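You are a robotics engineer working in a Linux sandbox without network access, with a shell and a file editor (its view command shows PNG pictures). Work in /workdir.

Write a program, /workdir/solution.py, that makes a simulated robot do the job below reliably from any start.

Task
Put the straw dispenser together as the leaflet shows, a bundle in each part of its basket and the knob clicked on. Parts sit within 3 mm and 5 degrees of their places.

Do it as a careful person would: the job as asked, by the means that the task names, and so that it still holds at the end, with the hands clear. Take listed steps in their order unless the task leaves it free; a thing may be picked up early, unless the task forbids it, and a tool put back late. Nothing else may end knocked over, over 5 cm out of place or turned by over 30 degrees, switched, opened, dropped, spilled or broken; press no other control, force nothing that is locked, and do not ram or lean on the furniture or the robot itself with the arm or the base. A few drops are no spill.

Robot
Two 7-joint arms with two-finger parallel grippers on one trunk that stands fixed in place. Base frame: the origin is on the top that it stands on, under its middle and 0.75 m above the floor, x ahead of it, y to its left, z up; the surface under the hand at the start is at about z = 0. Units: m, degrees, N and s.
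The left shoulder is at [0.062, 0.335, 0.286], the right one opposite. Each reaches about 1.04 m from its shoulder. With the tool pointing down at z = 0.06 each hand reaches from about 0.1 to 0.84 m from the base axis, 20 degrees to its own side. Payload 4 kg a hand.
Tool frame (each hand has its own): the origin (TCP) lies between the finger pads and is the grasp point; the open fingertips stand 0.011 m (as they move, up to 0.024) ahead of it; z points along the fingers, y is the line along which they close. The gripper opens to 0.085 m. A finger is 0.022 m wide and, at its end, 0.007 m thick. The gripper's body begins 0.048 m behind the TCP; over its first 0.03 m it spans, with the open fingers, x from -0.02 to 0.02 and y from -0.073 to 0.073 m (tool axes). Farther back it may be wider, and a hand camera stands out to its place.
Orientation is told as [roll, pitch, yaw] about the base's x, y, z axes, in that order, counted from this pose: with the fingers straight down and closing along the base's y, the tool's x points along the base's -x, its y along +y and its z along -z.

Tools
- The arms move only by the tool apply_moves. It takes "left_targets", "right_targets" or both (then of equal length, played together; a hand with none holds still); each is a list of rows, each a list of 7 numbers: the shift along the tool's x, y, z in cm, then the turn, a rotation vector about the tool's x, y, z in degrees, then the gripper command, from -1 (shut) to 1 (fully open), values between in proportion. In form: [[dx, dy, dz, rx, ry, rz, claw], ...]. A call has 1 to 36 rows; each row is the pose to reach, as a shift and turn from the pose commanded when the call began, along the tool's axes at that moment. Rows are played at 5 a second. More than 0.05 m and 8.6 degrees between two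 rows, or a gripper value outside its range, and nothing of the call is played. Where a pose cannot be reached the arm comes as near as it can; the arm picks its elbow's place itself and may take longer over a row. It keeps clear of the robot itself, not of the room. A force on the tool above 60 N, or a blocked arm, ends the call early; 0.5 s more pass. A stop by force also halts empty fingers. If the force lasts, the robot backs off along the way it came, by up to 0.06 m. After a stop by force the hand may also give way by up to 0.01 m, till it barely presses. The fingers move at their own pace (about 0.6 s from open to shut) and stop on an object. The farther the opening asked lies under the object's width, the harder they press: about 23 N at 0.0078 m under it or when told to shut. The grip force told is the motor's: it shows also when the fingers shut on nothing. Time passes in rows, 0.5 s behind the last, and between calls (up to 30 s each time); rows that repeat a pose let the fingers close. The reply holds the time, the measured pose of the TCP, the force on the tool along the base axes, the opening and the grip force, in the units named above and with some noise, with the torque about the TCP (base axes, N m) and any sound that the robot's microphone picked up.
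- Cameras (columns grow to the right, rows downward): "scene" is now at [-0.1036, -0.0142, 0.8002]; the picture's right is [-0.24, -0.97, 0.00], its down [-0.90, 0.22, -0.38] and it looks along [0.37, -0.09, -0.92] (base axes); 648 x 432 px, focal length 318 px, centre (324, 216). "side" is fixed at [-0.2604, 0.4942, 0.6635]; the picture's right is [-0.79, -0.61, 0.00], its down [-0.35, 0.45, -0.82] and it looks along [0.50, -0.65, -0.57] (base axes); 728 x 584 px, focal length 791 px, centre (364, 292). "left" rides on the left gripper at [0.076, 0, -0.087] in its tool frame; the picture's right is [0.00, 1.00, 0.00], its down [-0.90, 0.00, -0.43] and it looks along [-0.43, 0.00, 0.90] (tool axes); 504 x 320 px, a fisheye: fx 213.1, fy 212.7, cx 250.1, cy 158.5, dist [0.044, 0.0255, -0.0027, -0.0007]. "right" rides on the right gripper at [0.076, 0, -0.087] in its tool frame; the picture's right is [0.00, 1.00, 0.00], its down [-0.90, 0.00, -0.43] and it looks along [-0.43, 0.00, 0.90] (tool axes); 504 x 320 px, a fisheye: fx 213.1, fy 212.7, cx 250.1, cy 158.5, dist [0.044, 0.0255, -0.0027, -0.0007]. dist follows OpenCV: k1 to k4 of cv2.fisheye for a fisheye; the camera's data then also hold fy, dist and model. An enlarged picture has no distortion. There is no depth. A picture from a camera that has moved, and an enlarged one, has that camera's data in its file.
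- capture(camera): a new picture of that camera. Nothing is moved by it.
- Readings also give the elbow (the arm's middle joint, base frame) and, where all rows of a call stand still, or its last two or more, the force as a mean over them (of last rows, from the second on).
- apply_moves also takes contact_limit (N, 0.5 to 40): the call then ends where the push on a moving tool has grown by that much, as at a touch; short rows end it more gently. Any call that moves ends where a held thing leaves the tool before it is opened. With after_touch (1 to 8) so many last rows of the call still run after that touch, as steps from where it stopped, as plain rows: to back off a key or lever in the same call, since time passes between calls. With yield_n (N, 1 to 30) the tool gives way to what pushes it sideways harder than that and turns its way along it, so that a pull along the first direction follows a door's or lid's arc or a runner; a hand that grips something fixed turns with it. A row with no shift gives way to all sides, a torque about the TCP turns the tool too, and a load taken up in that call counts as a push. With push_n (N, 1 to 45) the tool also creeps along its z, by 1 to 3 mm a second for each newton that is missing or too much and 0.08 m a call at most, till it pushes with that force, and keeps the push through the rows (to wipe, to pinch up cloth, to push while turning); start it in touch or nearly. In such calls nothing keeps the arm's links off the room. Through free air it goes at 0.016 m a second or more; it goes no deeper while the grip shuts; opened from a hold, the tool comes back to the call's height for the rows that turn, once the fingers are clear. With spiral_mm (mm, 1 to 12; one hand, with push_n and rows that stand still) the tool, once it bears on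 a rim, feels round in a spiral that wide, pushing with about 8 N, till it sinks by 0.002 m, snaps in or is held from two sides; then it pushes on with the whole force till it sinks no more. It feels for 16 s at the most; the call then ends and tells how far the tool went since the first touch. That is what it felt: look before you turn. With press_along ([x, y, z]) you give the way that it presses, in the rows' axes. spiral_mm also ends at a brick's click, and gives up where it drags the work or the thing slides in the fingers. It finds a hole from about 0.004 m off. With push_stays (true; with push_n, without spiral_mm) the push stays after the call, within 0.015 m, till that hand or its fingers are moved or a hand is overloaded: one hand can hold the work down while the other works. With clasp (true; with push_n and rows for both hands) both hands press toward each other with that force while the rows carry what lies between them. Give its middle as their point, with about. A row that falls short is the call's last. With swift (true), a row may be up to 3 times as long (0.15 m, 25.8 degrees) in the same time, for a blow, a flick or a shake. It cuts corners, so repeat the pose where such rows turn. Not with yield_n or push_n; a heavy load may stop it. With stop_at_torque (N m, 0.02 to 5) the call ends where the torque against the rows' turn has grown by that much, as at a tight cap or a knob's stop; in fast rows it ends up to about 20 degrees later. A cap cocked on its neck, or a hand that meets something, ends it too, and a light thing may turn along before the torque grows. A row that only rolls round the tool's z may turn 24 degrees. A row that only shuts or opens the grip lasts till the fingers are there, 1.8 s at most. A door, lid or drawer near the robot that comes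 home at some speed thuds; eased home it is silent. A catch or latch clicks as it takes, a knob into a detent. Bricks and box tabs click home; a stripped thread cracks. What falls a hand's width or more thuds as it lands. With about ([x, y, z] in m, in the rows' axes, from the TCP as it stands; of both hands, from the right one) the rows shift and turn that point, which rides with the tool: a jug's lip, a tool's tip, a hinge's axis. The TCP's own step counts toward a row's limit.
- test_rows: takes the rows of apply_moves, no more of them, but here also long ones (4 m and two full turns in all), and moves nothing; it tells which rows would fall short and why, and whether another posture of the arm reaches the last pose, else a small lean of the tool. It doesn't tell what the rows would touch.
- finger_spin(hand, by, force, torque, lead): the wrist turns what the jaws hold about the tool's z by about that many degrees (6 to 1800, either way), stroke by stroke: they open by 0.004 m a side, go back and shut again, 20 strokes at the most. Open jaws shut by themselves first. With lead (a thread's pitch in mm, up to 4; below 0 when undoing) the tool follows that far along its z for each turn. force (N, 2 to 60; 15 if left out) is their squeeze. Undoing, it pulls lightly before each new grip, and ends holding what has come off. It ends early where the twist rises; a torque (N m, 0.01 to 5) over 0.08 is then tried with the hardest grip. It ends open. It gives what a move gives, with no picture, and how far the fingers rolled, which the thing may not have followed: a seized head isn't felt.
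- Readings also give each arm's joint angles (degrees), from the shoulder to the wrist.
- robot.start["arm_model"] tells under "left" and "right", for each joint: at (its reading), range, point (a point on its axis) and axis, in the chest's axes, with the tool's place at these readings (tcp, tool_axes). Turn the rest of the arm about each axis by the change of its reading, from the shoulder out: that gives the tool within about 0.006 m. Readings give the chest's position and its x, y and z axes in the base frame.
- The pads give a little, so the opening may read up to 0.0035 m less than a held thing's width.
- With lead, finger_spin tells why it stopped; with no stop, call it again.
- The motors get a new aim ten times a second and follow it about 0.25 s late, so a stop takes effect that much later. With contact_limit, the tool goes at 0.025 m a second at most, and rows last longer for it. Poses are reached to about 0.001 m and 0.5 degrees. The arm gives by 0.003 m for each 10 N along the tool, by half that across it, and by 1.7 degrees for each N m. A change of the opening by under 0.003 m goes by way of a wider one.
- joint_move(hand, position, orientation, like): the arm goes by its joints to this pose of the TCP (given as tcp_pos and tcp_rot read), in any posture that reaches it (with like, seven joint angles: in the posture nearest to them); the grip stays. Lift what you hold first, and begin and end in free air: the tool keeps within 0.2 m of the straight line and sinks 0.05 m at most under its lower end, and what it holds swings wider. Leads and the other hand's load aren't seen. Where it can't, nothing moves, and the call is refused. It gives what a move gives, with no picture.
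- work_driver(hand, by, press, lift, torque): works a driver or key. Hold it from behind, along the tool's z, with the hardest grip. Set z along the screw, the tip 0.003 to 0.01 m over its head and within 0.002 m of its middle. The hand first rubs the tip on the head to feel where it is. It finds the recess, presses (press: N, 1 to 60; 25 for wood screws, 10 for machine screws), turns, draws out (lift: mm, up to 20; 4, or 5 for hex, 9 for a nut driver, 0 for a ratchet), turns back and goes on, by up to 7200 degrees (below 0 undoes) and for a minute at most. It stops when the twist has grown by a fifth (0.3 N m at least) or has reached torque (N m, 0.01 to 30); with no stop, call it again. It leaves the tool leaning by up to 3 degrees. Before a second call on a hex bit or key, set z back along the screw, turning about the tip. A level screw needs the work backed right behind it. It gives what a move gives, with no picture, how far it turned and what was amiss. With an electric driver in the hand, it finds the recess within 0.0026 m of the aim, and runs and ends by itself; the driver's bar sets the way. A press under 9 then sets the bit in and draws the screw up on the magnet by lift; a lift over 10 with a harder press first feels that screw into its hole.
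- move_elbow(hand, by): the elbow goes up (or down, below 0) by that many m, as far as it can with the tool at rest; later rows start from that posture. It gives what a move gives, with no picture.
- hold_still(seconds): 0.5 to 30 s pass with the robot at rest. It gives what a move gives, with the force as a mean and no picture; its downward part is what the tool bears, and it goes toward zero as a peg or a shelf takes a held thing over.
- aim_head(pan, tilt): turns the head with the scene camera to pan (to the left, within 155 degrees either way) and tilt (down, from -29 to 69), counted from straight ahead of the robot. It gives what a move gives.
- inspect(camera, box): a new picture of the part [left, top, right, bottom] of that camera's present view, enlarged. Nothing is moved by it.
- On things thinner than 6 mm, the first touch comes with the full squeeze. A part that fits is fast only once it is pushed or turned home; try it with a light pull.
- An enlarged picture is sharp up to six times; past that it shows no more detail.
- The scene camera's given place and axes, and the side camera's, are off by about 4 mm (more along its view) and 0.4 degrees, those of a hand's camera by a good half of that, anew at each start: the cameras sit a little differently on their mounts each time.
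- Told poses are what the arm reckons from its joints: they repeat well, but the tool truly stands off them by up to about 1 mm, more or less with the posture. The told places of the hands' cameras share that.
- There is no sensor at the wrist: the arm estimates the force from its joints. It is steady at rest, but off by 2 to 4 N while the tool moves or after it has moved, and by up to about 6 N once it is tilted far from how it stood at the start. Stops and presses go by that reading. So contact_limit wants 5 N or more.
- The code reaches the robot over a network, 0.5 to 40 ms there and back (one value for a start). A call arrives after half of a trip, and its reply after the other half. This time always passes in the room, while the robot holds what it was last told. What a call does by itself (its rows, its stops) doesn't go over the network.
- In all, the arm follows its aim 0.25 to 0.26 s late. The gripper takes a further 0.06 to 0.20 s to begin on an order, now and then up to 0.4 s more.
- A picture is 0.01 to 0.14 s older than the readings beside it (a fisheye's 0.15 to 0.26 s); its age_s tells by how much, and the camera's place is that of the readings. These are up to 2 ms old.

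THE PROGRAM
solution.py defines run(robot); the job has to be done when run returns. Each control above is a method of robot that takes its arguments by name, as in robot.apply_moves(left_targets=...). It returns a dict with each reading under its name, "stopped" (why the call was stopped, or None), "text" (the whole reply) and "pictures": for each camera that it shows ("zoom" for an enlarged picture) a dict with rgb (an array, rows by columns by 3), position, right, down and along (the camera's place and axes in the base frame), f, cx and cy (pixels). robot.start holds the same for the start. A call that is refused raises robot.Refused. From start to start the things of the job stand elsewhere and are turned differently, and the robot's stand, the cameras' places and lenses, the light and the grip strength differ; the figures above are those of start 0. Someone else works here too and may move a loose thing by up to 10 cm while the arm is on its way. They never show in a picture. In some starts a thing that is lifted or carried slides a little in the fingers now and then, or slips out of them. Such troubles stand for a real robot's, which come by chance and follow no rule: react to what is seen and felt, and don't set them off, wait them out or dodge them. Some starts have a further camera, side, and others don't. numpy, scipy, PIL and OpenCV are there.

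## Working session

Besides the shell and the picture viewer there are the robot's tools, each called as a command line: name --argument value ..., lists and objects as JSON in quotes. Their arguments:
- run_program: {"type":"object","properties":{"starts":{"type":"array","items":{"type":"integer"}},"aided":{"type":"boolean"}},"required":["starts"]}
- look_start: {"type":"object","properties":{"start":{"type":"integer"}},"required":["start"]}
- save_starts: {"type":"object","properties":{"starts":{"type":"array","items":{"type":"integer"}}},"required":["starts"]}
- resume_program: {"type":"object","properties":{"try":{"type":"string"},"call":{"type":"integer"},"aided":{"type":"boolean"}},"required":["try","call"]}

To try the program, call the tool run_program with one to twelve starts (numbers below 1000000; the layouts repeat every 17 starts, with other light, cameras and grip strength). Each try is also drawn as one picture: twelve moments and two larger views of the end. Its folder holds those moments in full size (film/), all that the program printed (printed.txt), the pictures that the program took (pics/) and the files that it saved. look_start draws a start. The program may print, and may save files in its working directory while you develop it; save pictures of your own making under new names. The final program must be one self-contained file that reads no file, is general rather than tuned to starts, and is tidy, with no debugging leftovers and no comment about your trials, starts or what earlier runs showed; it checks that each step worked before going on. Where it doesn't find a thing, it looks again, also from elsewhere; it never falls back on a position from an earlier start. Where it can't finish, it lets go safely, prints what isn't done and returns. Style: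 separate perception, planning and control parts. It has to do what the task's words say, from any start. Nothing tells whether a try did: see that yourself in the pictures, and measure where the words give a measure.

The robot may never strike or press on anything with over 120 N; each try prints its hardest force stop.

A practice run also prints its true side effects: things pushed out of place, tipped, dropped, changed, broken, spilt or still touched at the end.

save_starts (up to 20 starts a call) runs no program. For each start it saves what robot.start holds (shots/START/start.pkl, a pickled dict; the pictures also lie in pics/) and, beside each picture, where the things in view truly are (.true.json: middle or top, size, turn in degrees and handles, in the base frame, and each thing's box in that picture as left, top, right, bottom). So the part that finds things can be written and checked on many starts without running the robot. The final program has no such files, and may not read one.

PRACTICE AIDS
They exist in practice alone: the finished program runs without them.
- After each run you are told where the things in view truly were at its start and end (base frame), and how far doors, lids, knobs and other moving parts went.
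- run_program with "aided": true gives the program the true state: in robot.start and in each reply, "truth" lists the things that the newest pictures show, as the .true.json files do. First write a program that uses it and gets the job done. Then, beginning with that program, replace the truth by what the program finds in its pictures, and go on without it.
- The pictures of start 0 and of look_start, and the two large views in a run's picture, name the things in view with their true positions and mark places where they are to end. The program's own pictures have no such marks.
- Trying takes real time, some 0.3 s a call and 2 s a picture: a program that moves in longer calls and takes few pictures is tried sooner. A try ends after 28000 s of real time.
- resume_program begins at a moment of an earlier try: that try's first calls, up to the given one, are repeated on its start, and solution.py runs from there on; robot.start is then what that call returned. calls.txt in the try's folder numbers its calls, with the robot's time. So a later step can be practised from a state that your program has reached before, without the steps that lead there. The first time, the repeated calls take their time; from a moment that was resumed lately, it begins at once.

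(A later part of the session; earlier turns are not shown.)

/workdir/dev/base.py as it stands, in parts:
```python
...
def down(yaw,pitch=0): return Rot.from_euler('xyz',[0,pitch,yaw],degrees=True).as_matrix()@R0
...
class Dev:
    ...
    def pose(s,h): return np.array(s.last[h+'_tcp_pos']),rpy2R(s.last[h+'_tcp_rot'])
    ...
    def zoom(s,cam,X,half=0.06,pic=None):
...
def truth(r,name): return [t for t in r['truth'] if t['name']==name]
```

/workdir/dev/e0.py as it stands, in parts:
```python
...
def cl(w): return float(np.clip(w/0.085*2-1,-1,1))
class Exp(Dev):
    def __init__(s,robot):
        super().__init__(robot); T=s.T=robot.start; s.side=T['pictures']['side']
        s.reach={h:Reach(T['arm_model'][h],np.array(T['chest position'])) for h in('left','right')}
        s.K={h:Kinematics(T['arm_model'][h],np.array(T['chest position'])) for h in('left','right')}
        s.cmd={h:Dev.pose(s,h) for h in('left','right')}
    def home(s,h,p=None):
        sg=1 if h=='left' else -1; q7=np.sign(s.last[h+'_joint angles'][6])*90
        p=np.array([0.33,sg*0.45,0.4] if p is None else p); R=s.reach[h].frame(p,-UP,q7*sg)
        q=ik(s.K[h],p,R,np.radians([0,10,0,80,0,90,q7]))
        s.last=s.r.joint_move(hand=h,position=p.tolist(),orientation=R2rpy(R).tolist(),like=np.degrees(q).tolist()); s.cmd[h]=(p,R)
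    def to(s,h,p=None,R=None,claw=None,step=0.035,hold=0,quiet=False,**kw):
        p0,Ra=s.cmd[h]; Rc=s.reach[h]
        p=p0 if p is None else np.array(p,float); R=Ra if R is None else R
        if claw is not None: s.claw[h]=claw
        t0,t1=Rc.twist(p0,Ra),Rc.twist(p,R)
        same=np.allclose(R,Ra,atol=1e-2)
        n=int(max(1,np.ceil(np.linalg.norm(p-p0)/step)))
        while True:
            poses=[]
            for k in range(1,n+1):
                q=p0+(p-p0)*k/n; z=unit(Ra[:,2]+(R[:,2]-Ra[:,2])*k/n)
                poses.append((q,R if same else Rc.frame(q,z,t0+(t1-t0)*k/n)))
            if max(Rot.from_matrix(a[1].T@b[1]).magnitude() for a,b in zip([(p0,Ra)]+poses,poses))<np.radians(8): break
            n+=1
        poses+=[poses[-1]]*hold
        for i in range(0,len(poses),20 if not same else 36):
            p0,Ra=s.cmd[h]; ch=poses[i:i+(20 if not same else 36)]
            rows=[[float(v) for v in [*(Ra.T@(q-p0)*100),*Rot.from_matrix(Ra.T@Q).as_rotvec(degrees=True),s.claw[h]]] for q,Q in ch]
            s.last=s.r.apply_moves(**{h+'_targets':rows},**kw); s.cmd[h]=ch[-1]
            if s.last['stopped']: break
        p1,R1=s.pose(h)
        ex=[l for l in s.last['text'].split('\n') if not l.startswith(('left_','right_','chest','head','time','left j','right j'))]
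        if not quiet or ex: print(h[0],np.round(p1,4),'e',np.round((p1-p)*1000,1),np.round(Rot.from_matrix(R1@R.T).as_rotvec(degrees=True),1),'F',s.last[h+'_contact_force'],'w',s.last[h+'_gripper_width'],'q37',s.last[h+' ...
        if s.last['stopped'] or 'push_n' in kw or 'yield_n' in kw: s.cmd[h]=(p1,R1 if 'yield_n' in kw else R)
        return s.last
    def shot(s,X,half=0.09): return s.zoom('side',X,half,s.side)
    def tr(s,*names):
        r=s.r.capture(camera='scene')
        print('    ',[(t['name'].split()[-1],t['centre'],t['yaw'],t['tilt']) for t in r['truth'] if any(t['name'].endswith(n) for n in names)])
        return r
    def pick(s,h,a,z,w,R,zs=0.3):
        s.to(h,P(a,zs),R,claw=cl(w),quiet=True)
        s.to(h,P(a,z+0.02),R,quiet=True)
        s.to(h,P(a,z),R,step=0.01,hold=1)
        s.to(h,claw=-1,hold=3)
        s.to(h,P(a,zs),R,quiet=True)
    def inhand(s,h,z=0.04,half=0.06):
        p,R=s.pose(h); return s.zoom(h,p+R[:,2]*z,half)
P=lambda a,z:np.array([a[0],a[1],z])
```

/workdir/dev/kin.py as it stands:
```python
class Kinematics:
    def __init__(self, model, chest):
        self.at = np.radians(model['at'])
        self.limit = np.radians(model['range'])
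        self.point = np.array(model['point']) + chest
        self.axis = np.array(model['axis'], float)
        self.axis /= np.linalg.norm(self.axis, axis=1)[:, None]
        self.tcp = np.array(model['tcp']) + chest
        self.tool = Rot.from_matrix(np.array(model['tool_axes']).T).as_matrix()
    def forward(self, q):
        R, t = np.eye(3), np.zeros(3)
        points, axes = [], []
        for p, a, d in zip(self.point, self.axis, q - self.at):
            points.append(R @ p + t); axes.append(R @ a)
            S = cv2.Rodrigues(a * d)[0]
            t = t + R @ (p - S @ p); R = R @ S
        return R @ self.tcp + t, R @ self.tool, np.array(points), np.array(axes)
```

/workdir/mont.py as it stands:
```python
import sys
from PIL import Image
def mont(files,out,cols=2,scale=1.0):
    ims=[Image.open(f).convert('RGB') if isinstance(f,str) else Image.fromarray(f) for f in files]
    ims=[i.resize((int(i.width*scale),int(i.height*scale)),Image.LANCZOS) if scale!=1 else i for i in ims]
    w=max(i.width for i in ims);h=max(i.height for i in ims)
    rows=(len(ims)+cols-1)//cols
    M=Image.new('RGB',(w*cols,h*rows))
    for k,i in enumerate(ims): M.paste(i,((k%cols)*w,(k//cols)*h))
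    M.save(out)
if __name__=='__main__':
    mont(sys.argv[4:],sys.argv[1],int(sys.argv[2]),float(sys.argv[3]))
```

View /workdir/tmp/a.png

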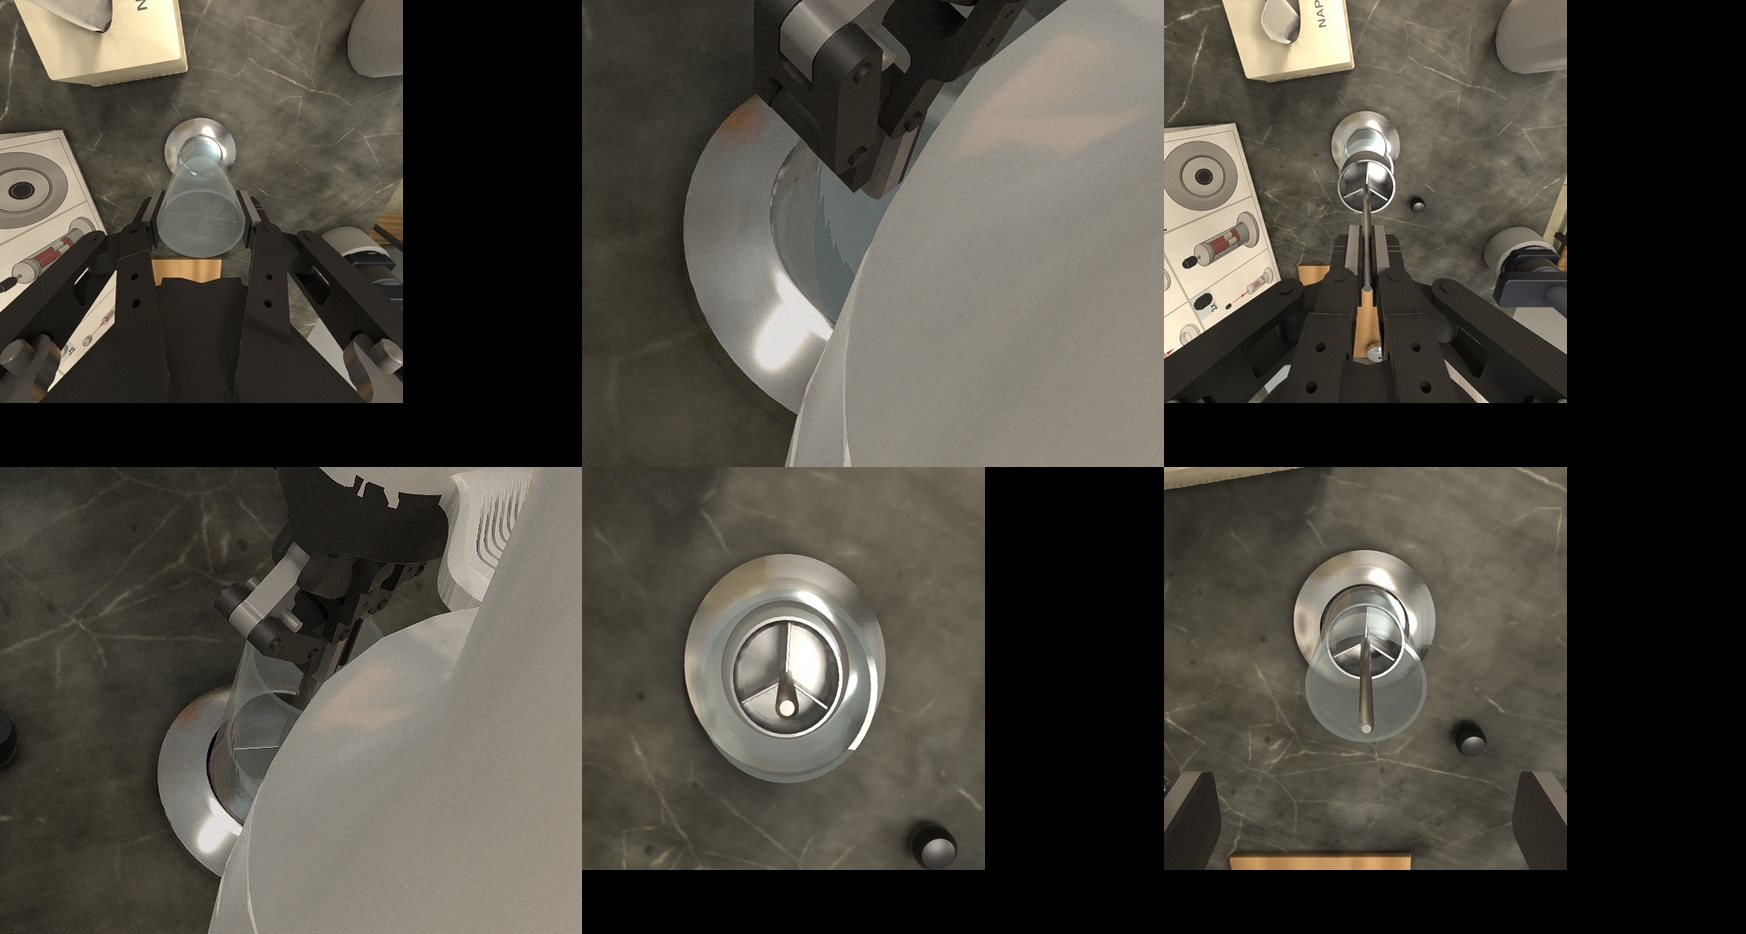

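```bash
cd /workdir
sed -i "s/s.last\['stopped'\] or '',ex or '')/[e[:110] for e in ex] or '')/" dev/e0.py
cat dev/base.py dev/kin.py dev/k0.py dev/e0.py - > solution.py <<'E'
def run(robot):
    d=Exp(robot); T=robot.start; h='left'
    d.home('right',[0.25,-0.6,0.4]); d.home('left',[0.33,0.25,0.4])
    c=lambda n:np.array(truth(T,n)[0]['centre'])
    foot=c('dispenser foot'); jar=c('clear straw jar'); bas=c('lift basket'); lid=c('domed lid'); knob=c('lift knob')
    R=down(90); out={}
    def keep(k,z): out[k]=(d.pose(h),z); pickle.dump(out,open('out.pkl','wb'))
    import builtins; pr=builtins.print; builtins.print=lambda *a,**k:None
    d.pick(h,jar,0.108,0.085,R)
    d.to(h,P(foot,0.3),R); d.to(h,P(foot,0.14),R)
    d.to(h,P(foot,0.10),R,step=0.004,contact_limit=6)
    d.to(h,claw=1,hold=2); d.to(h,P(foot,0.3),R)
    d.pick(h,bas,0.15,0.04,R,zs=0.33)
    d.to(h,P(foot,0.33),R); d.to(h,P(foot,0.295),R,hold=2)
    d.to(h,P(foot,0.15),R,step=0.005,contact_limit=6)
    d.to(h,claw=cl(0.03),hold=2); d.to(h,P(foot,0.3),R)
    builtins.print=pr
    for b,a in zip(truth(T,'straw bundle'),(86,206,326)):
        d.pick(h,b['centre'],0.124,0.035,down(180))
        q=foot+0.013*np.array([np.cos(np.radians(a)),np.sin(np.radians(a)),0]); Q=down({86:86,206:206,326:146}[a])
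        d.to(h,P(q,0.3),Q,quiet=True); d.to(h,P(q,0.255),Q,quiet=True,hold=2); keep(('b',a),d.inhand(h,0.07,0.05))
        d.to(h,P(q,0.152),Q,step=0.005,contact_limit=5)
        d.to(h,claw=cl(0.028),hold=3,quiet=True); d.to(h,P(q,0.22),Q,quiet=True,hold=2); keep(('p',a),d.zoom(h,P(foot,0.12),0.035))
        d.tr('basket','bundle'); d.to(h,P(q,0.3),Q,quiet=True)
    R=down(180)
    d.pick(h,lid,0.008+0.006+0.0194,0.075,R)
    d.to(h,P(foot,0.3),R,quiet=True); d.to(h,P(foot,0.25),R,hold=2); keep('lid',d.inhand(h,0.03,0.04))
    d.to(h,P(foot,0.2),R,quiet=True); d.to(h,P(foot,0.13),R,step=0.003,contact_limit=6)
    d.tr('foot','jar','basket','lid')
    d.to(h,claw=cl(0.075),hold=3,quiet=True); d.to(h,P(foot,0.22),R,hold=2,quiet=True); keep('lidon',d.zoom(h,P(foot,0.14),0.035)); d.to(h,P(foot,0.3),R,quiet=True)
    d.tr('foot','jar','basket','lid')
    R=down(90)
    d.pick(h,knob,0.004+0.0236,0.045,R)
    d.to(h,P(foot,0.3),R,quiet=True); d.to(h,P(foot,0.22),R,hold=2); keep('knob',d.inhand(h,0.02,0.03))
    d.to(h,P(foot,0.2),R,quiet=True)
    for f in (6,8,8,8):
        d.to(h,P(foot,d.pose(h)[0][2]-0.025),R,step=0.002,contact_limit=f); d.tr('basket','knob','lid')
        if 'click' in d.last['text']: break
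    d.to(h,claw=cl(0.045),hold=3); d.to(h,P(foot,0.25),R,hold=2,quiet=True); keep('knobon',d.zoom(h,P(foot,0.15),0.045))
    d.to(h,P(foot,0.35),R,quiet=True);d.to(h,[0.33,0.25,0.4],R,quiet=True)
    d.shot(P(foot,0.09),0.1);d.shot(P(foot,0.15),0.04)
E
```

```text
(no output)
```

run_program --starts '[8]' --aided true

```text
start 8: the program ran to its end; ended at 185 s after 115 calls; force stops 0; side effects: none; picture: runs/008_start8/film.png
truly, at the start (base frame, m): dispenser foot middle [0.268, -0.188, 0.011], turned -93.0 degrees; clear straw jar middle [0.267, -0.07, 0.059], turned -155.0 degrees; lift basket middle [0.134, 0.1, 0.076], turned 56.0 degrees; straw bundle middle [0.358, 0.265, 0.059], turned -90.0 degrees; straw bundle middle [0.358, 0.213, 0.059], turned -90.0 degrees; straw bundle middle [0.358, 0.161, 0.059], turned -90.0 degrees; domed lid middle [0.237, 0.266, 0.019], turned 155.0 degrees; lift knob middle [0.184, -0.096, 0.012], turned -133.0 degrees; straw dispenser leaflet middle [0.534, -0.006, 0.133], turned -86.0 degrees; napkin box base middle [0.466, 0.384, 0.007], turned -83.0 degrees; napkin box middle [0.624, 0.378, 0.03], turned -90.0 degrees; salt shaker middle [0.57, -0.3, 0.044], turned -90.0 degrees; straw board middle [0.31, 0.165, 0.02], turned -90.0 degrees; standing paper napkin middle [0.349, -0.34, 0.09], its own corners [[0.348, -0.308, 0.04], [0.353, -0.372, 0.04], [0.355, -0.382, 0.138], [0.342, -0.298, 0.138]], 8% lying open; pepper shaker middle [0.58, -0.37, 0.044], turned -90.0 degrees; full napkin box middle [0.35, -0.34, 0.035], turned -82.0 degrees
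truly, at the end (base frame, m): dispenser foot middle [0.268, -0.188, 0.011], turned -93.0 degrees; clear straw jar middle [0.269, -0.188, 0.067], turned -155.0 degrees; lift basket middle [0.269, -0.188, 0.088], turned 56.0 degrees; straw bundle middle [0.269, -0.176, 0.066], turned 177.0 degrees; straw bundle middle [0.257, -0.193, 0.066], turned -64.0 degrees; straw bundle middle [0.279, -0.196, 0.066], turned -124.0 degrees; domed lid middle [0.237, 0.266, 0.019], turned 155.0 degrees; lift knob middle [0.184, -0.096, 0.012], turned -133.0 degrees; spray bottle trigger middle [0.602, -0.695, 0.225], turned to -0.0 degrees (shut 0.0, open 20.0); open paper napkin middle [0.34, -0.58, 0.001], its own corners [[0.243, -0.468, 0.0], [0.228, -0.677, 0.0], [0.437, -0.692, 0.0], [0.452, -0.483, 0.0]], 100% lying open; standing paper napkin middle [0.349, -0.34, 0.09], its own corners [[0.348, -0.308, 0.04], [0.353, -0.372, 0.04], [0.355, -0.382, 0.138], [0.342, -0.298, 0.138]], 8% lying open; straw board middle [0.31, 0.165, 0.02], turned -90.0 degrees
truly, parts that move: spray bottle trigger turns from 0 (shut) to 20 (open) degrees: -0 at the start, -0 to -0 on the way, -0 at the end
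 [0.5, -0.9, -1.1] w 0.0755 q37 [-53.1, -39.4] ['left hand out of reach, approached as far as the arm can: row 1 (row 1: joint 4 at its end (1 is at the should']
l [0.2372 0.2659 0.1197] e [ 0.2 -0.1 86.3] [0.1 0.  0. ] F [-0.5, -0.2, 0.0] w 0.0 q37 [-52.9, -39.2] 
l [ 0.2678 -0.1879  0.3366] e [-0.2  0.1 86.6] [0.1 0.  0.1] F [0.8, 0.3, 0.5] w 0.0 q37 [-106.0, -41.1] 
l [ 0.2682 -0.1879  0.2165] e [ 0.2  0.1 86.5] [0.2 0.  0.1] F [0.0, 0.3, -0.4] w 0.0 q37 [-106.1, -33.6] 
     [('foot', [0.268, -0.188, 0.011], -93.0, 0), ('jar', [0.269, -0.188, 0.067], -155.0, 0), ('basket', [0.269, -0.188, 0.088], 56.0, 0), ('lid', [0.237, 0.266, 0.019], 155.0, 0)]
     [('foot', [0.268, -0.188, 0.011], -93.0, 0), ('jar', [0.269, -0.188, 0.067], -155.0, 0), ('basket', [0.269, -0.188, 0.088], 56.0, 0), ('lid', [0.237, 0.266, 0.019], 155.0, 0)]
l [ 0.1843 -0.0956  0.1138] e [ 0.3  0.4 86.2] [-0.   0.1  0.1] F [-0.9, -0.6, 1.3] w 0.0455 q37 [-124.4, 56.0] 
l [ 0.1843 -0.0957  0.1138] e [ 0.3  0.3 86.2] [-0.   0.1  0.1] F [-0.8, -0.2, 1.3] w 0.0 q37 [-124.4, 56.0] 
l [ 0.2683 -0.1876  0.3062] e [ 0.3  0.4 86.2] [-0.   0.1  0.1] F [1.2, 0.3, 0.2] w 0.0 q37 [-121.8, 45.6] 
l [ 0.2679 -0.1874  0.3478] e [-0.1  0.6 86.3] [-0.   0.1  0.1] F [0.1, 0.0, 0.1] w 0.0 q37 [-121.1, 43.6] 
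     [('basket', [0.269, -0.188, 0.088], 56.0, 0), ('lid', [0.237, 0.266, 0.019], 155.0, 0), ('knob', [0.184, -0.096, 0.012], -133.0, 0)]
l [ 0.2681 -0.1876  0.409 ] e [ 0.1  0.4 86.2] [-0.   0.1  0.1] F [0.4, -0.2, 1.7] w 0.0 q37 [-122.4, 38.7] 
     [('basket', [0.269, -0.188, 0.088], 56.0, 0), ('lid', [0.237, 0.266, 0.019], 155.0, 0), ('knob', [0.184, -0.096, 0.012], -133.0, 0)]
l [ 0.2673 -0.1863  0.4412] e [-0.7  1.7 57.2] [-0.6 -0.   0.1] F [-0.5, -0.8, 1.1] w 0.0 q37 [-172.3, 26.0] ['left hand out of reach, approached as far as the arm can: row 18 (row 18: joint 3, 6 at its end (1 is at the s']
     [('basket', [0.269, -0.188, 0.088], 56.0, 0), ('lid', [0.237, 0.266, 0.019], 155.0, 0), ('knob', [0.184, -0.096, 0.012], -133.0, 0)]
l [ 0.2673 -0.1854  0.445 ] e [-0.7  2.6 28.8] [-0.6 -0.1  0.1] F [0.1, 0.5, 0.8] w 0.0 q37 [-172.3, 25.9] ['left hand out of reach, approached as far as the arm can: row 4 (row 4: joint 3, 6 at its end (1 is at the sho']
     [('basket', [0.269, -0.188, 0.088], 56.0, 0), ('lid', [0.237, 0.266, 0.019], 155.0, 0), ('knob', [0.184, -0.096, 0.012], -133.0, 0)]
l [ 0.2667 -0.1854  0.4455] e [-1.3  2.6 29.3] [-0.8 -0.4  0.1] F [-0.2, 0.2, -0.2] w 0.0448 q37 [-172.0, 25.9]
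```

```bash
cd /workdir; R=$(ls -d runs/* | tail -1); cut -c1-260 $R/printed.txt | head -19; python3 mont.py tmp/a.png 4 0.75 $R/pics/*zoom.png; wc -l $R/calls.txt
```

```text
l [0.3578 0.2652 0.1238] e [-0.2  0.2 -0.2] [ 0.1 -0.  -0.1] F [1.0, 0.9, -0.7] w 0.0348 q37 [-2.6, -13.5] 
l [0.3578 0.2652 0.1239] e [-0.2  0.2 -0.1] [ 0.1 -0.  -0.1] F [1.5, 1.6, -0.6] w 0.0163 q37 [-2.6, -13.5] 
l [ 0.2684 -0.1748  0.1514] e [-0.5  0.2 -0.6] [-0.2  0.   0. ] F [-0.7, -1.3, -0.4] w 0.0163 q37 [-27.5, 11.5] 
     [('basket', [0.269, -0.188, 0.088], 56.0, 0), ('bundle', [0.269, -0.176, 0.066], 177.0, 0), ('bundle', [0.358, 0.213, 0.059], -90.0, 0), ('bundle', [0.358, 0.161, 0.059], -90.0, 0)]
l [0.3573 0.2134 0.1239] e [-0.7  0.4 -0.1] [ 0.   0.  -0.1] F [1.1, 1.1, -1.0] w 0.0352 q37 [-4.9, -24.0] 
l [0.3573 0.2134 0.124 ] e [-0.7  0.4  0. ] [ 0.   0.  -0.1] F [0.8, 0.8, -1.0] w 0.0163 q37 [-4.9, -24.0] 
l [ 0.2557 -0.1932  0.1518] e [-0.6  0.5 -0.2] [ 0.1  0.  -0.1] F [-0.1, 0.4, -0.2] w 0.0163 q37 [-13.2, -102.3] 
     [('basket', [0.269, -0.188, 0.088], 56.0, 0), ('bundle', [0.269, -0.176, 0.066], 177.0, 0), ('bundle', [0.257, -0.193, 0.066], -64.0, 0), ('bundle', [0.358, 0.161, 0.059], -90.0, 0)]
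l [0.3572 0.1614 0.1234] e [-0.8  0.4 -0.6] [ 0.1 -0.2  0.1] F [-0.1, 0.5, 0.4] w 0.0352 q37 [-8.4, -34.9] 
l [0.3572 0.1614 0.1235] e [-0.8  0.4 -0.5] [ 0.1 -0.2  0.1] F [-0.2, 0.0, -0.1] w 0.0163 q37 [-8.4, -34.9] 
l [ 0.2784 -0.1953  0.1513] e [-0.4 -0.  -0.7] [-0.   0.1  0.2] F [0.6, 1.7, 0.1] w 0.0163 q37 [-21.0, -44.5] 
     [('basket', [0.269, -0.188, 0.088], 56.0, 0), ('bundle', [0.269, -0.176, 0.066], 177.0, 0), ('bundle', [0.257, -0.193, 0.066], -64.0, 0), ('bundle', [0.279, -0.196, 0.066], -124.0, 0)]
l [0.2366 0.2666 0.1232] e [-0.4  0.6 69.8] [0.2 0.  0.1] F [-1.2, -1.0, -0.5] w 0.0755 q37 [-35.8, -28.6] ['left hand out of reach, approached as far as the arm can: row 6 (row 6: joint 4 at its end (1 is at the should']
l [0.2373 0.2659 0.1196] e [ 0.3 -0.1 86.2] [0.1 0.  0. ] F [0.5, -0.9, -1.1] w 0.0755 q37 [-53.1, -39.4] ['left hand out of reach, approached as far as the arm can: row 1 (row 1: joint 4 at its end (1 is at the should']
l [0.2372 0.2659 0.1197] e [ 0.2 -0.1 86.3] [0.1 0.  0. ] F [-0.5, -0.2, 0.0] w 0.0 q37 [-52.9, -39.2] 
l [ 0.2678 -0.1879  0.3366] e [-0.2  0.1 86.6] [0.1 0.  0.1] F [0.8, 0.3, 0.5] w 0.0 q37 [-106.0, -41.1] 
l [ 0.2682 -0.1879  0.2165] e [ 0.2  0.1 86.5] [0.2 0.  0.1] F [0.0, 0.3, -0.4] w 0.0 q37 [-106.1, -33.6] 
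     [('foot', [0.268, -0.188, 0.011], -93.0, 0), ('jar', [0.269, -0.188, 0.067], -155.0, 0), ('basket', [0.269, -0.188, 0.088], 56.0, 0), ('lid', [0.237, 0.266, 0.019], 155.0, 0)]
     [('foot', [0.268, -0.188, 0.011], -93.0, 0), ('jar', [0.269, -0.188, 0.067], -155.0, 0), ('basket', [0.269, -0.188, 0.088], 56.0, 0), ('lid', [0.237, 0.266, 0.019], 155.0, 0)]
115 runs/008_start8/calls.txt
```

View /workdir/tmp/a.png

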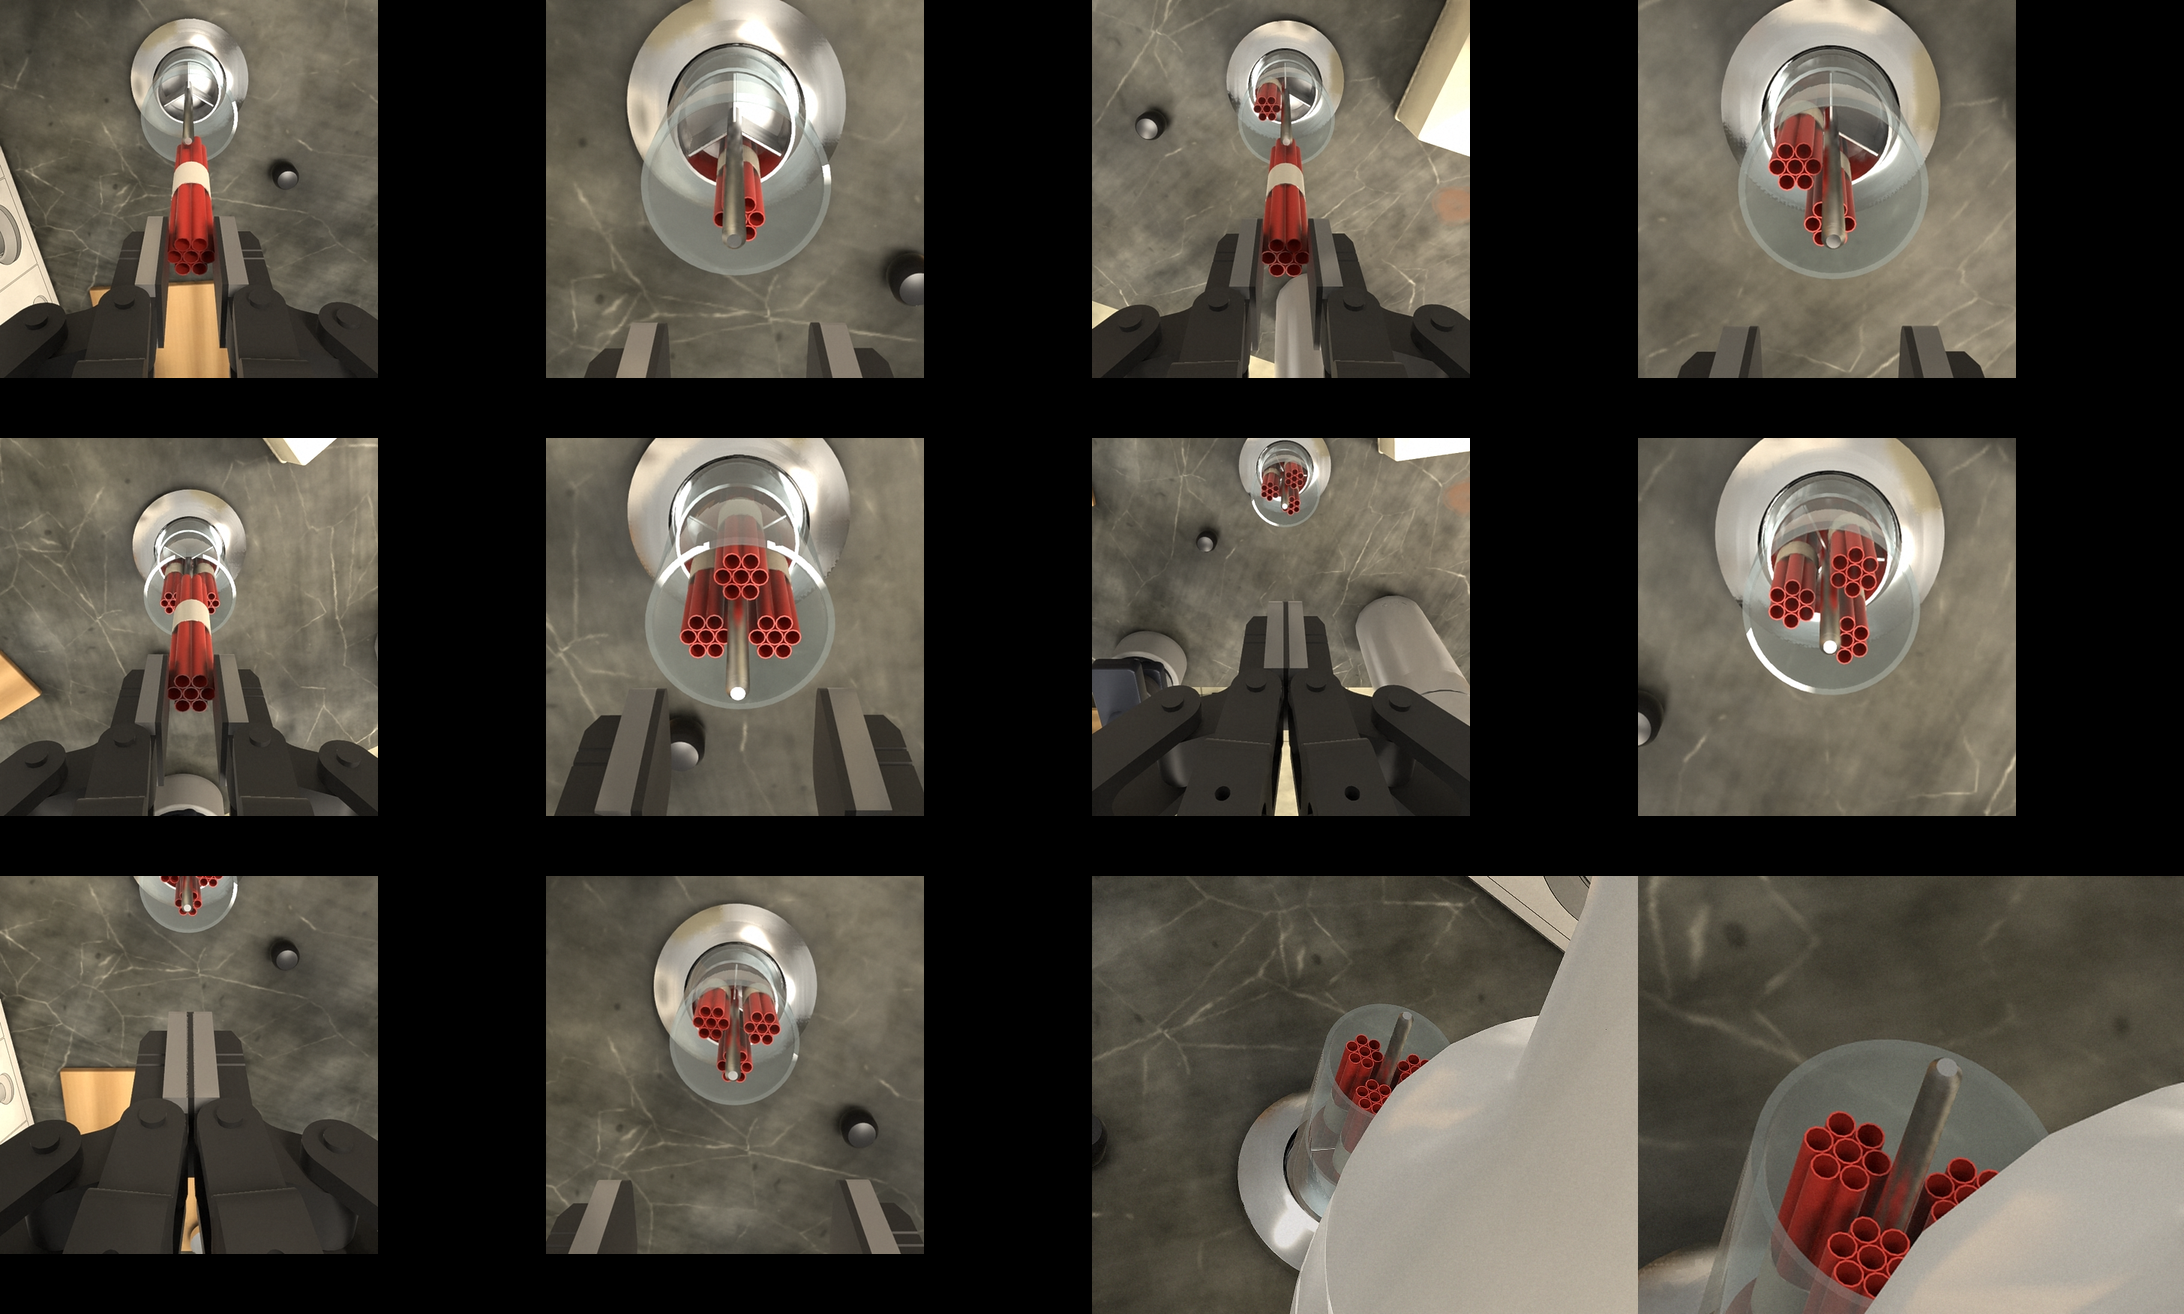

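```bash
cd /workdir
grep -n "" runs/008_start8/calls.txt | sed -n '60,80p' | cut -d: -f2 | tr '\n' ';'
```

```text
60 104.6 s apply_moves;61 107.3 s apply_moves;62 108.6 s apply_moves;63 108.6 s capture;64 108.6 s inspect;65 113.3 s apply_moves;66 114.8 s apply_moves;67 116.1 s apply_moves;68 116.1 s capture;69 116.1 s inspect;70 116.1 s capture;71 117.3 s apply_moves;72 120.6 s apply_moves;73 123.0 s apply_moves;74 123.8 s apply_moves;75 125.9 s apply_moves;76 128.4 s apply_moves;77 131.9 s apply_moves;78 133.2 s apply_moves;79 133.2 s capture;80 133.2 s inspect;
```

```bash
cd /workdir; cp shots/8/start.pkl tmp/st8.pkl; python3 - <<'E'
import pickle
st=pickle.load(open('/workdir/shots/8/start.pkl','rb'))
side={k:(v.tolist() if hasattr(v,'tolist') else v) for k,v in st['pictures']['side'].items() if k!='rgb'}
open('/workdir/tmp/am.py','w').write('AM='+repr(st['arm_model'])+'\nSIDE='+repr(side)+'\n')
E
cat dev/base.py dev/kin.py dev/k0.py dev/e0.py tmp/am.py - > solution.py <<'E'
def run(robot):
    robot.start['arm_model']=AM; robot.start.setdefault('pictures',{})['side']=dict({k:np.array(v) for k,v in SIDE.items()},rgb=np.zeros((584,728,3)))
    d=Exp(robot); h='right'
    d.claw['left']=1
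    d.home('left',[0.25,0.5,0.4]); d.home('right',[0.33,-0.25,0.4])
    foot=np.array([0.2685,-0.188,0]); lid=np.array([0.237,0.266,0]); knob=np.array([0.184,-0.096,0]); out={}
    def keep(k,z): out[k]=(d.pose(h),z); pickle.dump(out,open('out.pkl','wb'))
    R=down(-110)
    d.pick(h,lid,0.008+0.007+0.0194,0.075,R)
    d.to(h,P(foot,0.3),R,quiet=True); d.to(h,P(foot,0.25),R,hold=2); keep('lid',d.inhand(h,0.03,0.04))
    d.to(h,P(foot,0.2),R,quiet=True); d.to(h,P(foot,0.13),R,step=0.003,contact_limit=6)
    d.tr('foot','jar','basket','lid')
    d.to(h,claw=cl(0.075),hold=3,quiet=True); d.to(h,P(foot,0.22),R,hold=2,quiet=True); keep('lidon',d.zoom(h,P(foot,0.14),0.035)); d.to(h,P(foot,0.3),R,quiet=True)
    d.tr('foot','jar','basket','lid')
    R=down(-110)
    d.pick(h,knob,0.004+0.0236,0.045,R)
    d.to(h,P(foot,0.3),R,quiet=True); d.to(h,P(foot,0.22),R,hold=2); keep('knob',d.inhand(h,0.02,0.03))
    d.to(h,P(foot,0.2),R,quiet=True)
    for f in (6,8,8,8):
        d.to(h,P(foot,d.pose(h)[0][2]-0.025),R,step=0.002,contact_limit=f); d.tr('basket','knob','lid')
        if 'click' in d.last['text']: break
    d.to(h,claw=cl(0.045),hold=3); d.to(h,P(foot,0.25),R,hold=2,quiet=True); keep('knobon',d.zoom(h,P(foot,0.15),0.045))
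    d.to(h,P(foot,0.35),R,quiet=True);d.to(h,[0.33,-0.4,0.4],R,quiet=True)
    d.shot(P(foot,0.09),0.1);d.shot(P(foot,0.15),0.04)
E
```

```text
(no output)
```

resume_program --try "008_start8" --call 86 --aided true

```text
start 8: the program ran to its end; ended at 202 s after 46 calls; force stops 0; side effects: none; picture: runs/009_start8/film.png
truly, at the start (base frame, m): dispenser foot middle [0.268, -0.188, 0.011], turned -93.0 degrees; clear straw jar middle [0.267, -0.07, 0.059], turned -155.0 degrees; lift basket middle [0.134, 0.1, 0.076], turned 56.0 degrees; straw bundle middle [0.358, 0.265, 0.059], turned -90.0 degrees; straw bundle middle [0.358, 0.213, 0.059], turned -90.0 degrees; straw bundle middle [0.358, 0.161, 0.059], turned -90.0 degrees; domed lid middle [0.237, 0.266, 0.019], turned 155.0 degrees; lift knob middle [0.184, -0.096, 0.012], turned -133.0 degrees; straw dispenser leaflet middle [0.534, -0.006, 0.133], turned -86.0 degrees; napkin box base middle [0.466, 0.384, 0.007], turned -83.0 degrees; napkin box middle [0.624, 0.378, 0.03], turned -90.0 degrees; salt shaker middle [0.57, -0.3, 0.044], turned -90.0 degrees; straw board middle [0.31, 0.165, 0.02], turned -90.0 degrees; standing paper napkin middle [0.349, -0.34, 0.09], its own corners [[0.348, -0.308, 0.04], [0.353, -0.372, 0.04], [0.355, -0.382, 0.138], [0.342, -0.298, 0.138]], 8% lying open; pepper shaker middle [0.58, -0.37, 0.044], turned -90.0 degrees; full napkin box middle [0.35, -0.34, 0.035], turned -82.0 degrees
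truly, at the end (base frame, m): dispenser foot middle [0.268, -0.188, 0.011], turned -93.0 degrees; clear straw jar middle [0.269, -0.188, 0.067], turned -155.0 degrees; lift basket middle [0.268, -0.188, 0.088], turned 56.0 degrees; straw bundle middle [0.268, -0.176, 0.066], turned 177.0 degrees; straw bundle middle [0.256, -0.193, 0.066], turned -64.0 degrees; straw bundle middle [0.278, -0.196, 0.066], turned -124.0 degrees; domed lid middle [0.269, -0.188, 0.131], turned 154.0 degrees; lift knob middle [0.268, -0.188, 0.164], turned -133.0 degrees; standing paper napkin middle [0.349, -0.34, 0.09], its own corners [[0.348, -0.308, 0.04], [0.353, -0.372, 0.04], [0.355, -0.382, 0.138], [0.342, -0.298, 0.138]], 8% lying open; full napkin box middle [0.35, -0.34, 0.035], turned -82.0 degrees; boxed napkin stack middle [0.35, -0.34, 0.022]; full napkin box base middle [0.35, -0.34, 0.007], turned -82.0 degrees; napkin wrapper middle [0.288, 0.638, 0.019]; napkin stack middle [0.285, 0.646, 0.017]; open paper napkin middle [0.34, -0.58, 0.001], its own corners [[0.243, -0.468, 0.0], [0.228, -0.677, 0.0], [0.437, -0.692, 0.0], [0.452, -0.483, 0.0]], 100% lying open; pepper shaker middle [0.58, -0.37, 0.044], turned -90.0 degrees
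0.0555 q37 [-3.3, 36.7] 
r [ 0.2686 -0.1876  0.1466] e [ 0.1  0.4 16.6] [0.1 0.1 0.1] F [0.7, -1.4, 1.7] w 0.0555 q37 [-4.0, 35.4] ['stopped in row 20 (right hand): the force on the tool changed by as much as was asked; the commanded pose now ']
     [('foot', [0.268, -0.188, 0.011], -93.0, 0), ('jar', [0.269, -0.188, 0.067], -155.0, 0), ('basket', [0.269, -0.188, 0.088], 56.0, 0), ('lid', [0.269, -0.188, 0.131], 155.0, 0)]
     [('foot', [0.268, -0.188, 0.011], -93.0, 0), ('jar', [0.269, -0.188, 0.067], -155.0, 0), ('basket', [0.269, -0.188, 0.088], 56.0, 0), ('lid', [0.269, -0.188, 0.131], 154.0, 0)]
r [ 0.1836 -0.0961  0.0278] e [-0.4 -0.1  0.2] [0. 0. 0.] F [0.2, 1.4, 0.3] w 0.0448 q37 [-7.0, -14.2] 
r [ 0.1836 -0.0962  0.0276] e [-0.4 -0.2  0. ] [0. 0. 0.] F [0.4, 0.2, 0.8] w 0.0241 q37 [-7.0, -14.2] 
r [ 0.2686 -0.1879  0.22  ] e [0.1 0.1 0. ] [-0.  -0.1 -0. ] F [0.3, 0.2, 1.0] w 0.0241 q37 [-8.7, 36.2] 
r [ 0.2689 -0.1882  0.1794] e [ 0.4 -0.2  4.8] [-0.1 -0.1  0. ] F [1.2, 0.3, 0.6] w 0.0241 q37 [-9.0, 35.0] ['heard: snap', 'stopped in row 13 (right hand): the force on the tool changed by as much as was asked; the commanded pose now ']
     [('basket', [0.268, -0.188, 0.088], 56.0, 0), ('lid', [0.269, -0.188, 0.131], 154.0, 0), ('knob', [0.269, -0.188, 0.164], -133.0, 0)]
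r [ 0.269  -0.188   0.1794] e [ 0.5  0.  25. ] [-0.  -0.1 -0. ] F [-0.1, -0.7, 1.0] w 0.0241 q37 [-9.0, 35.0] ['stopped in row 3 (right hand): the force on the tool changed by as much as was asked; the commanded pose now l']
     [('basket', [0.268, -0.188, 0.088], 56.0, 0), ('lid', [0.269, -0.188, 0.131], 154.0, 0), ('knob', [0.269, -0.188, 0.164], -133.0, 0)]
r [ 0.2692 -0.1875  0.1796] e [ 0.7  0.5 25.2] [-0.  -0.1 -0. ] F [-1.0, 1.2, 0.9] w 0.0241 q37 [-9.1, 34.9] ['stopped in row 4 (right hand): the force on the tool changed by as much as was asked; the commanded pose now l']
     [('basket', [0.269, -0.188, 0.088], 56.0, 0), ('lid', [0.269, -0.188, 0.131], 154.0, 0), ('knob', [0.269, -0.188, 0.164], -133.0, 0)]
r [ 0.2687 -0.1876  0.1796] e [ 0.2  0.4 25. ] [-0.  -0.1  0.1] F [0.1, 0.7, 0.7] w 0.0241 q37 [-9.2, 34.9] ['stopped in row 4 (right hand): the force on the tool changed by as much as was asked; the commanded pose now l']
     [('basket', [0.269, -0.188, 0.088], 56.0, 0), ('lid', [0.269, -0.188, 0.131], 154.0, 0), ('knob', [0.269, -0.188, 0.164], -133.0, 0)]
r [ 0.2682 -0.1878  0.1795] e [-0.5 -0.2 -0.1] [-0.  -0.1 -0. ] F [-0.5, 0.2, 0.1] w 0.0448 q37 [-9.2, 34.9]
```

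```bash
cd /workdir; R=$(ls -d runs/* | tail -1); cut -c1-260 $R/printed.txt | head -9; python3 mont.py tmp/a.png 3 0.8 $(ls $R/pics/*zoom.png | tail -6)
```

```text
r [0.2369 0.2659 0.0345] e [-0.1 -0.1  0.1] [0.1 0.1 0.1] F [-0.7, -0.6, 0.1] w 0.0751 q37 [-11.3, -10.0] 
r [0.237  0.2659 0.0346] e [ 0.  -0.1  0.2] [0.2 0.2 0.1] F [-1.1, -0.8, 0.8] w 0.0555 q37 [-11.3, -10.0] 
r [ 0.2687 -0.188   0.2503] e [0.2 0.  0.3] [0.1 0.1 0.1] F [0.6, -0.1, 1.2] w 0.0555 q37 [-3.3, 36.7] 
r [ 0.2686 -0.1876  0.1466] e [ 0.1  0.4 16.6] [0.1 0.1 0.1] F [0.7, -1.4, 1.7] w 0.0555 q37 [-4.0, 35.4] ['stopped in row 20 (right hand): the force on the tool changed by as much as was asked; the commanded pose now ']
     [('foot', [0.268, -0.188, 0.011], -93.0, 0), ('jar', [0.269, -0.188, 0.067], -155.0, 0), ('basket', [0.269, -0.188, 0.088], 56.0, 0), ('lid', [0.269, -0.188, 0.131], 155.0, 0)]
     [('foot', [0.268, -0.188, 0.011], -93.0, 0), ('jar', [0.269, -0.188, 0.067], -155.0, 0), ('basket', [0.269, -0.188, 0.088], 56.0, 0), ('lid', [0.269, -0.188, 0.131], 154.0, 0)]
r [ 0.1836 -0.0961  0.0278] e [-0.4 -0.1  0.2] [0. 0. 0.] F [0.2, 1.4, 0.3] w 0.0448 q37 [-7.0, -14.2] 
r [ 0.1836 -0.0962  0.0276] e [-0.4 -0.2  0. ] [0. 0. 0.] F [0.4, 0.2, 0.8] w 0.0241 q37 [-7.0, -14.2] 
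r [ 0.2686 -0.1879  0.22  ] e [0.1 0.1 0. ] [-0.  -0.1 -0. ] F [0.3, 0.2, 1.0] w 0.0241 q37 [-8.7, 36.2] 
```

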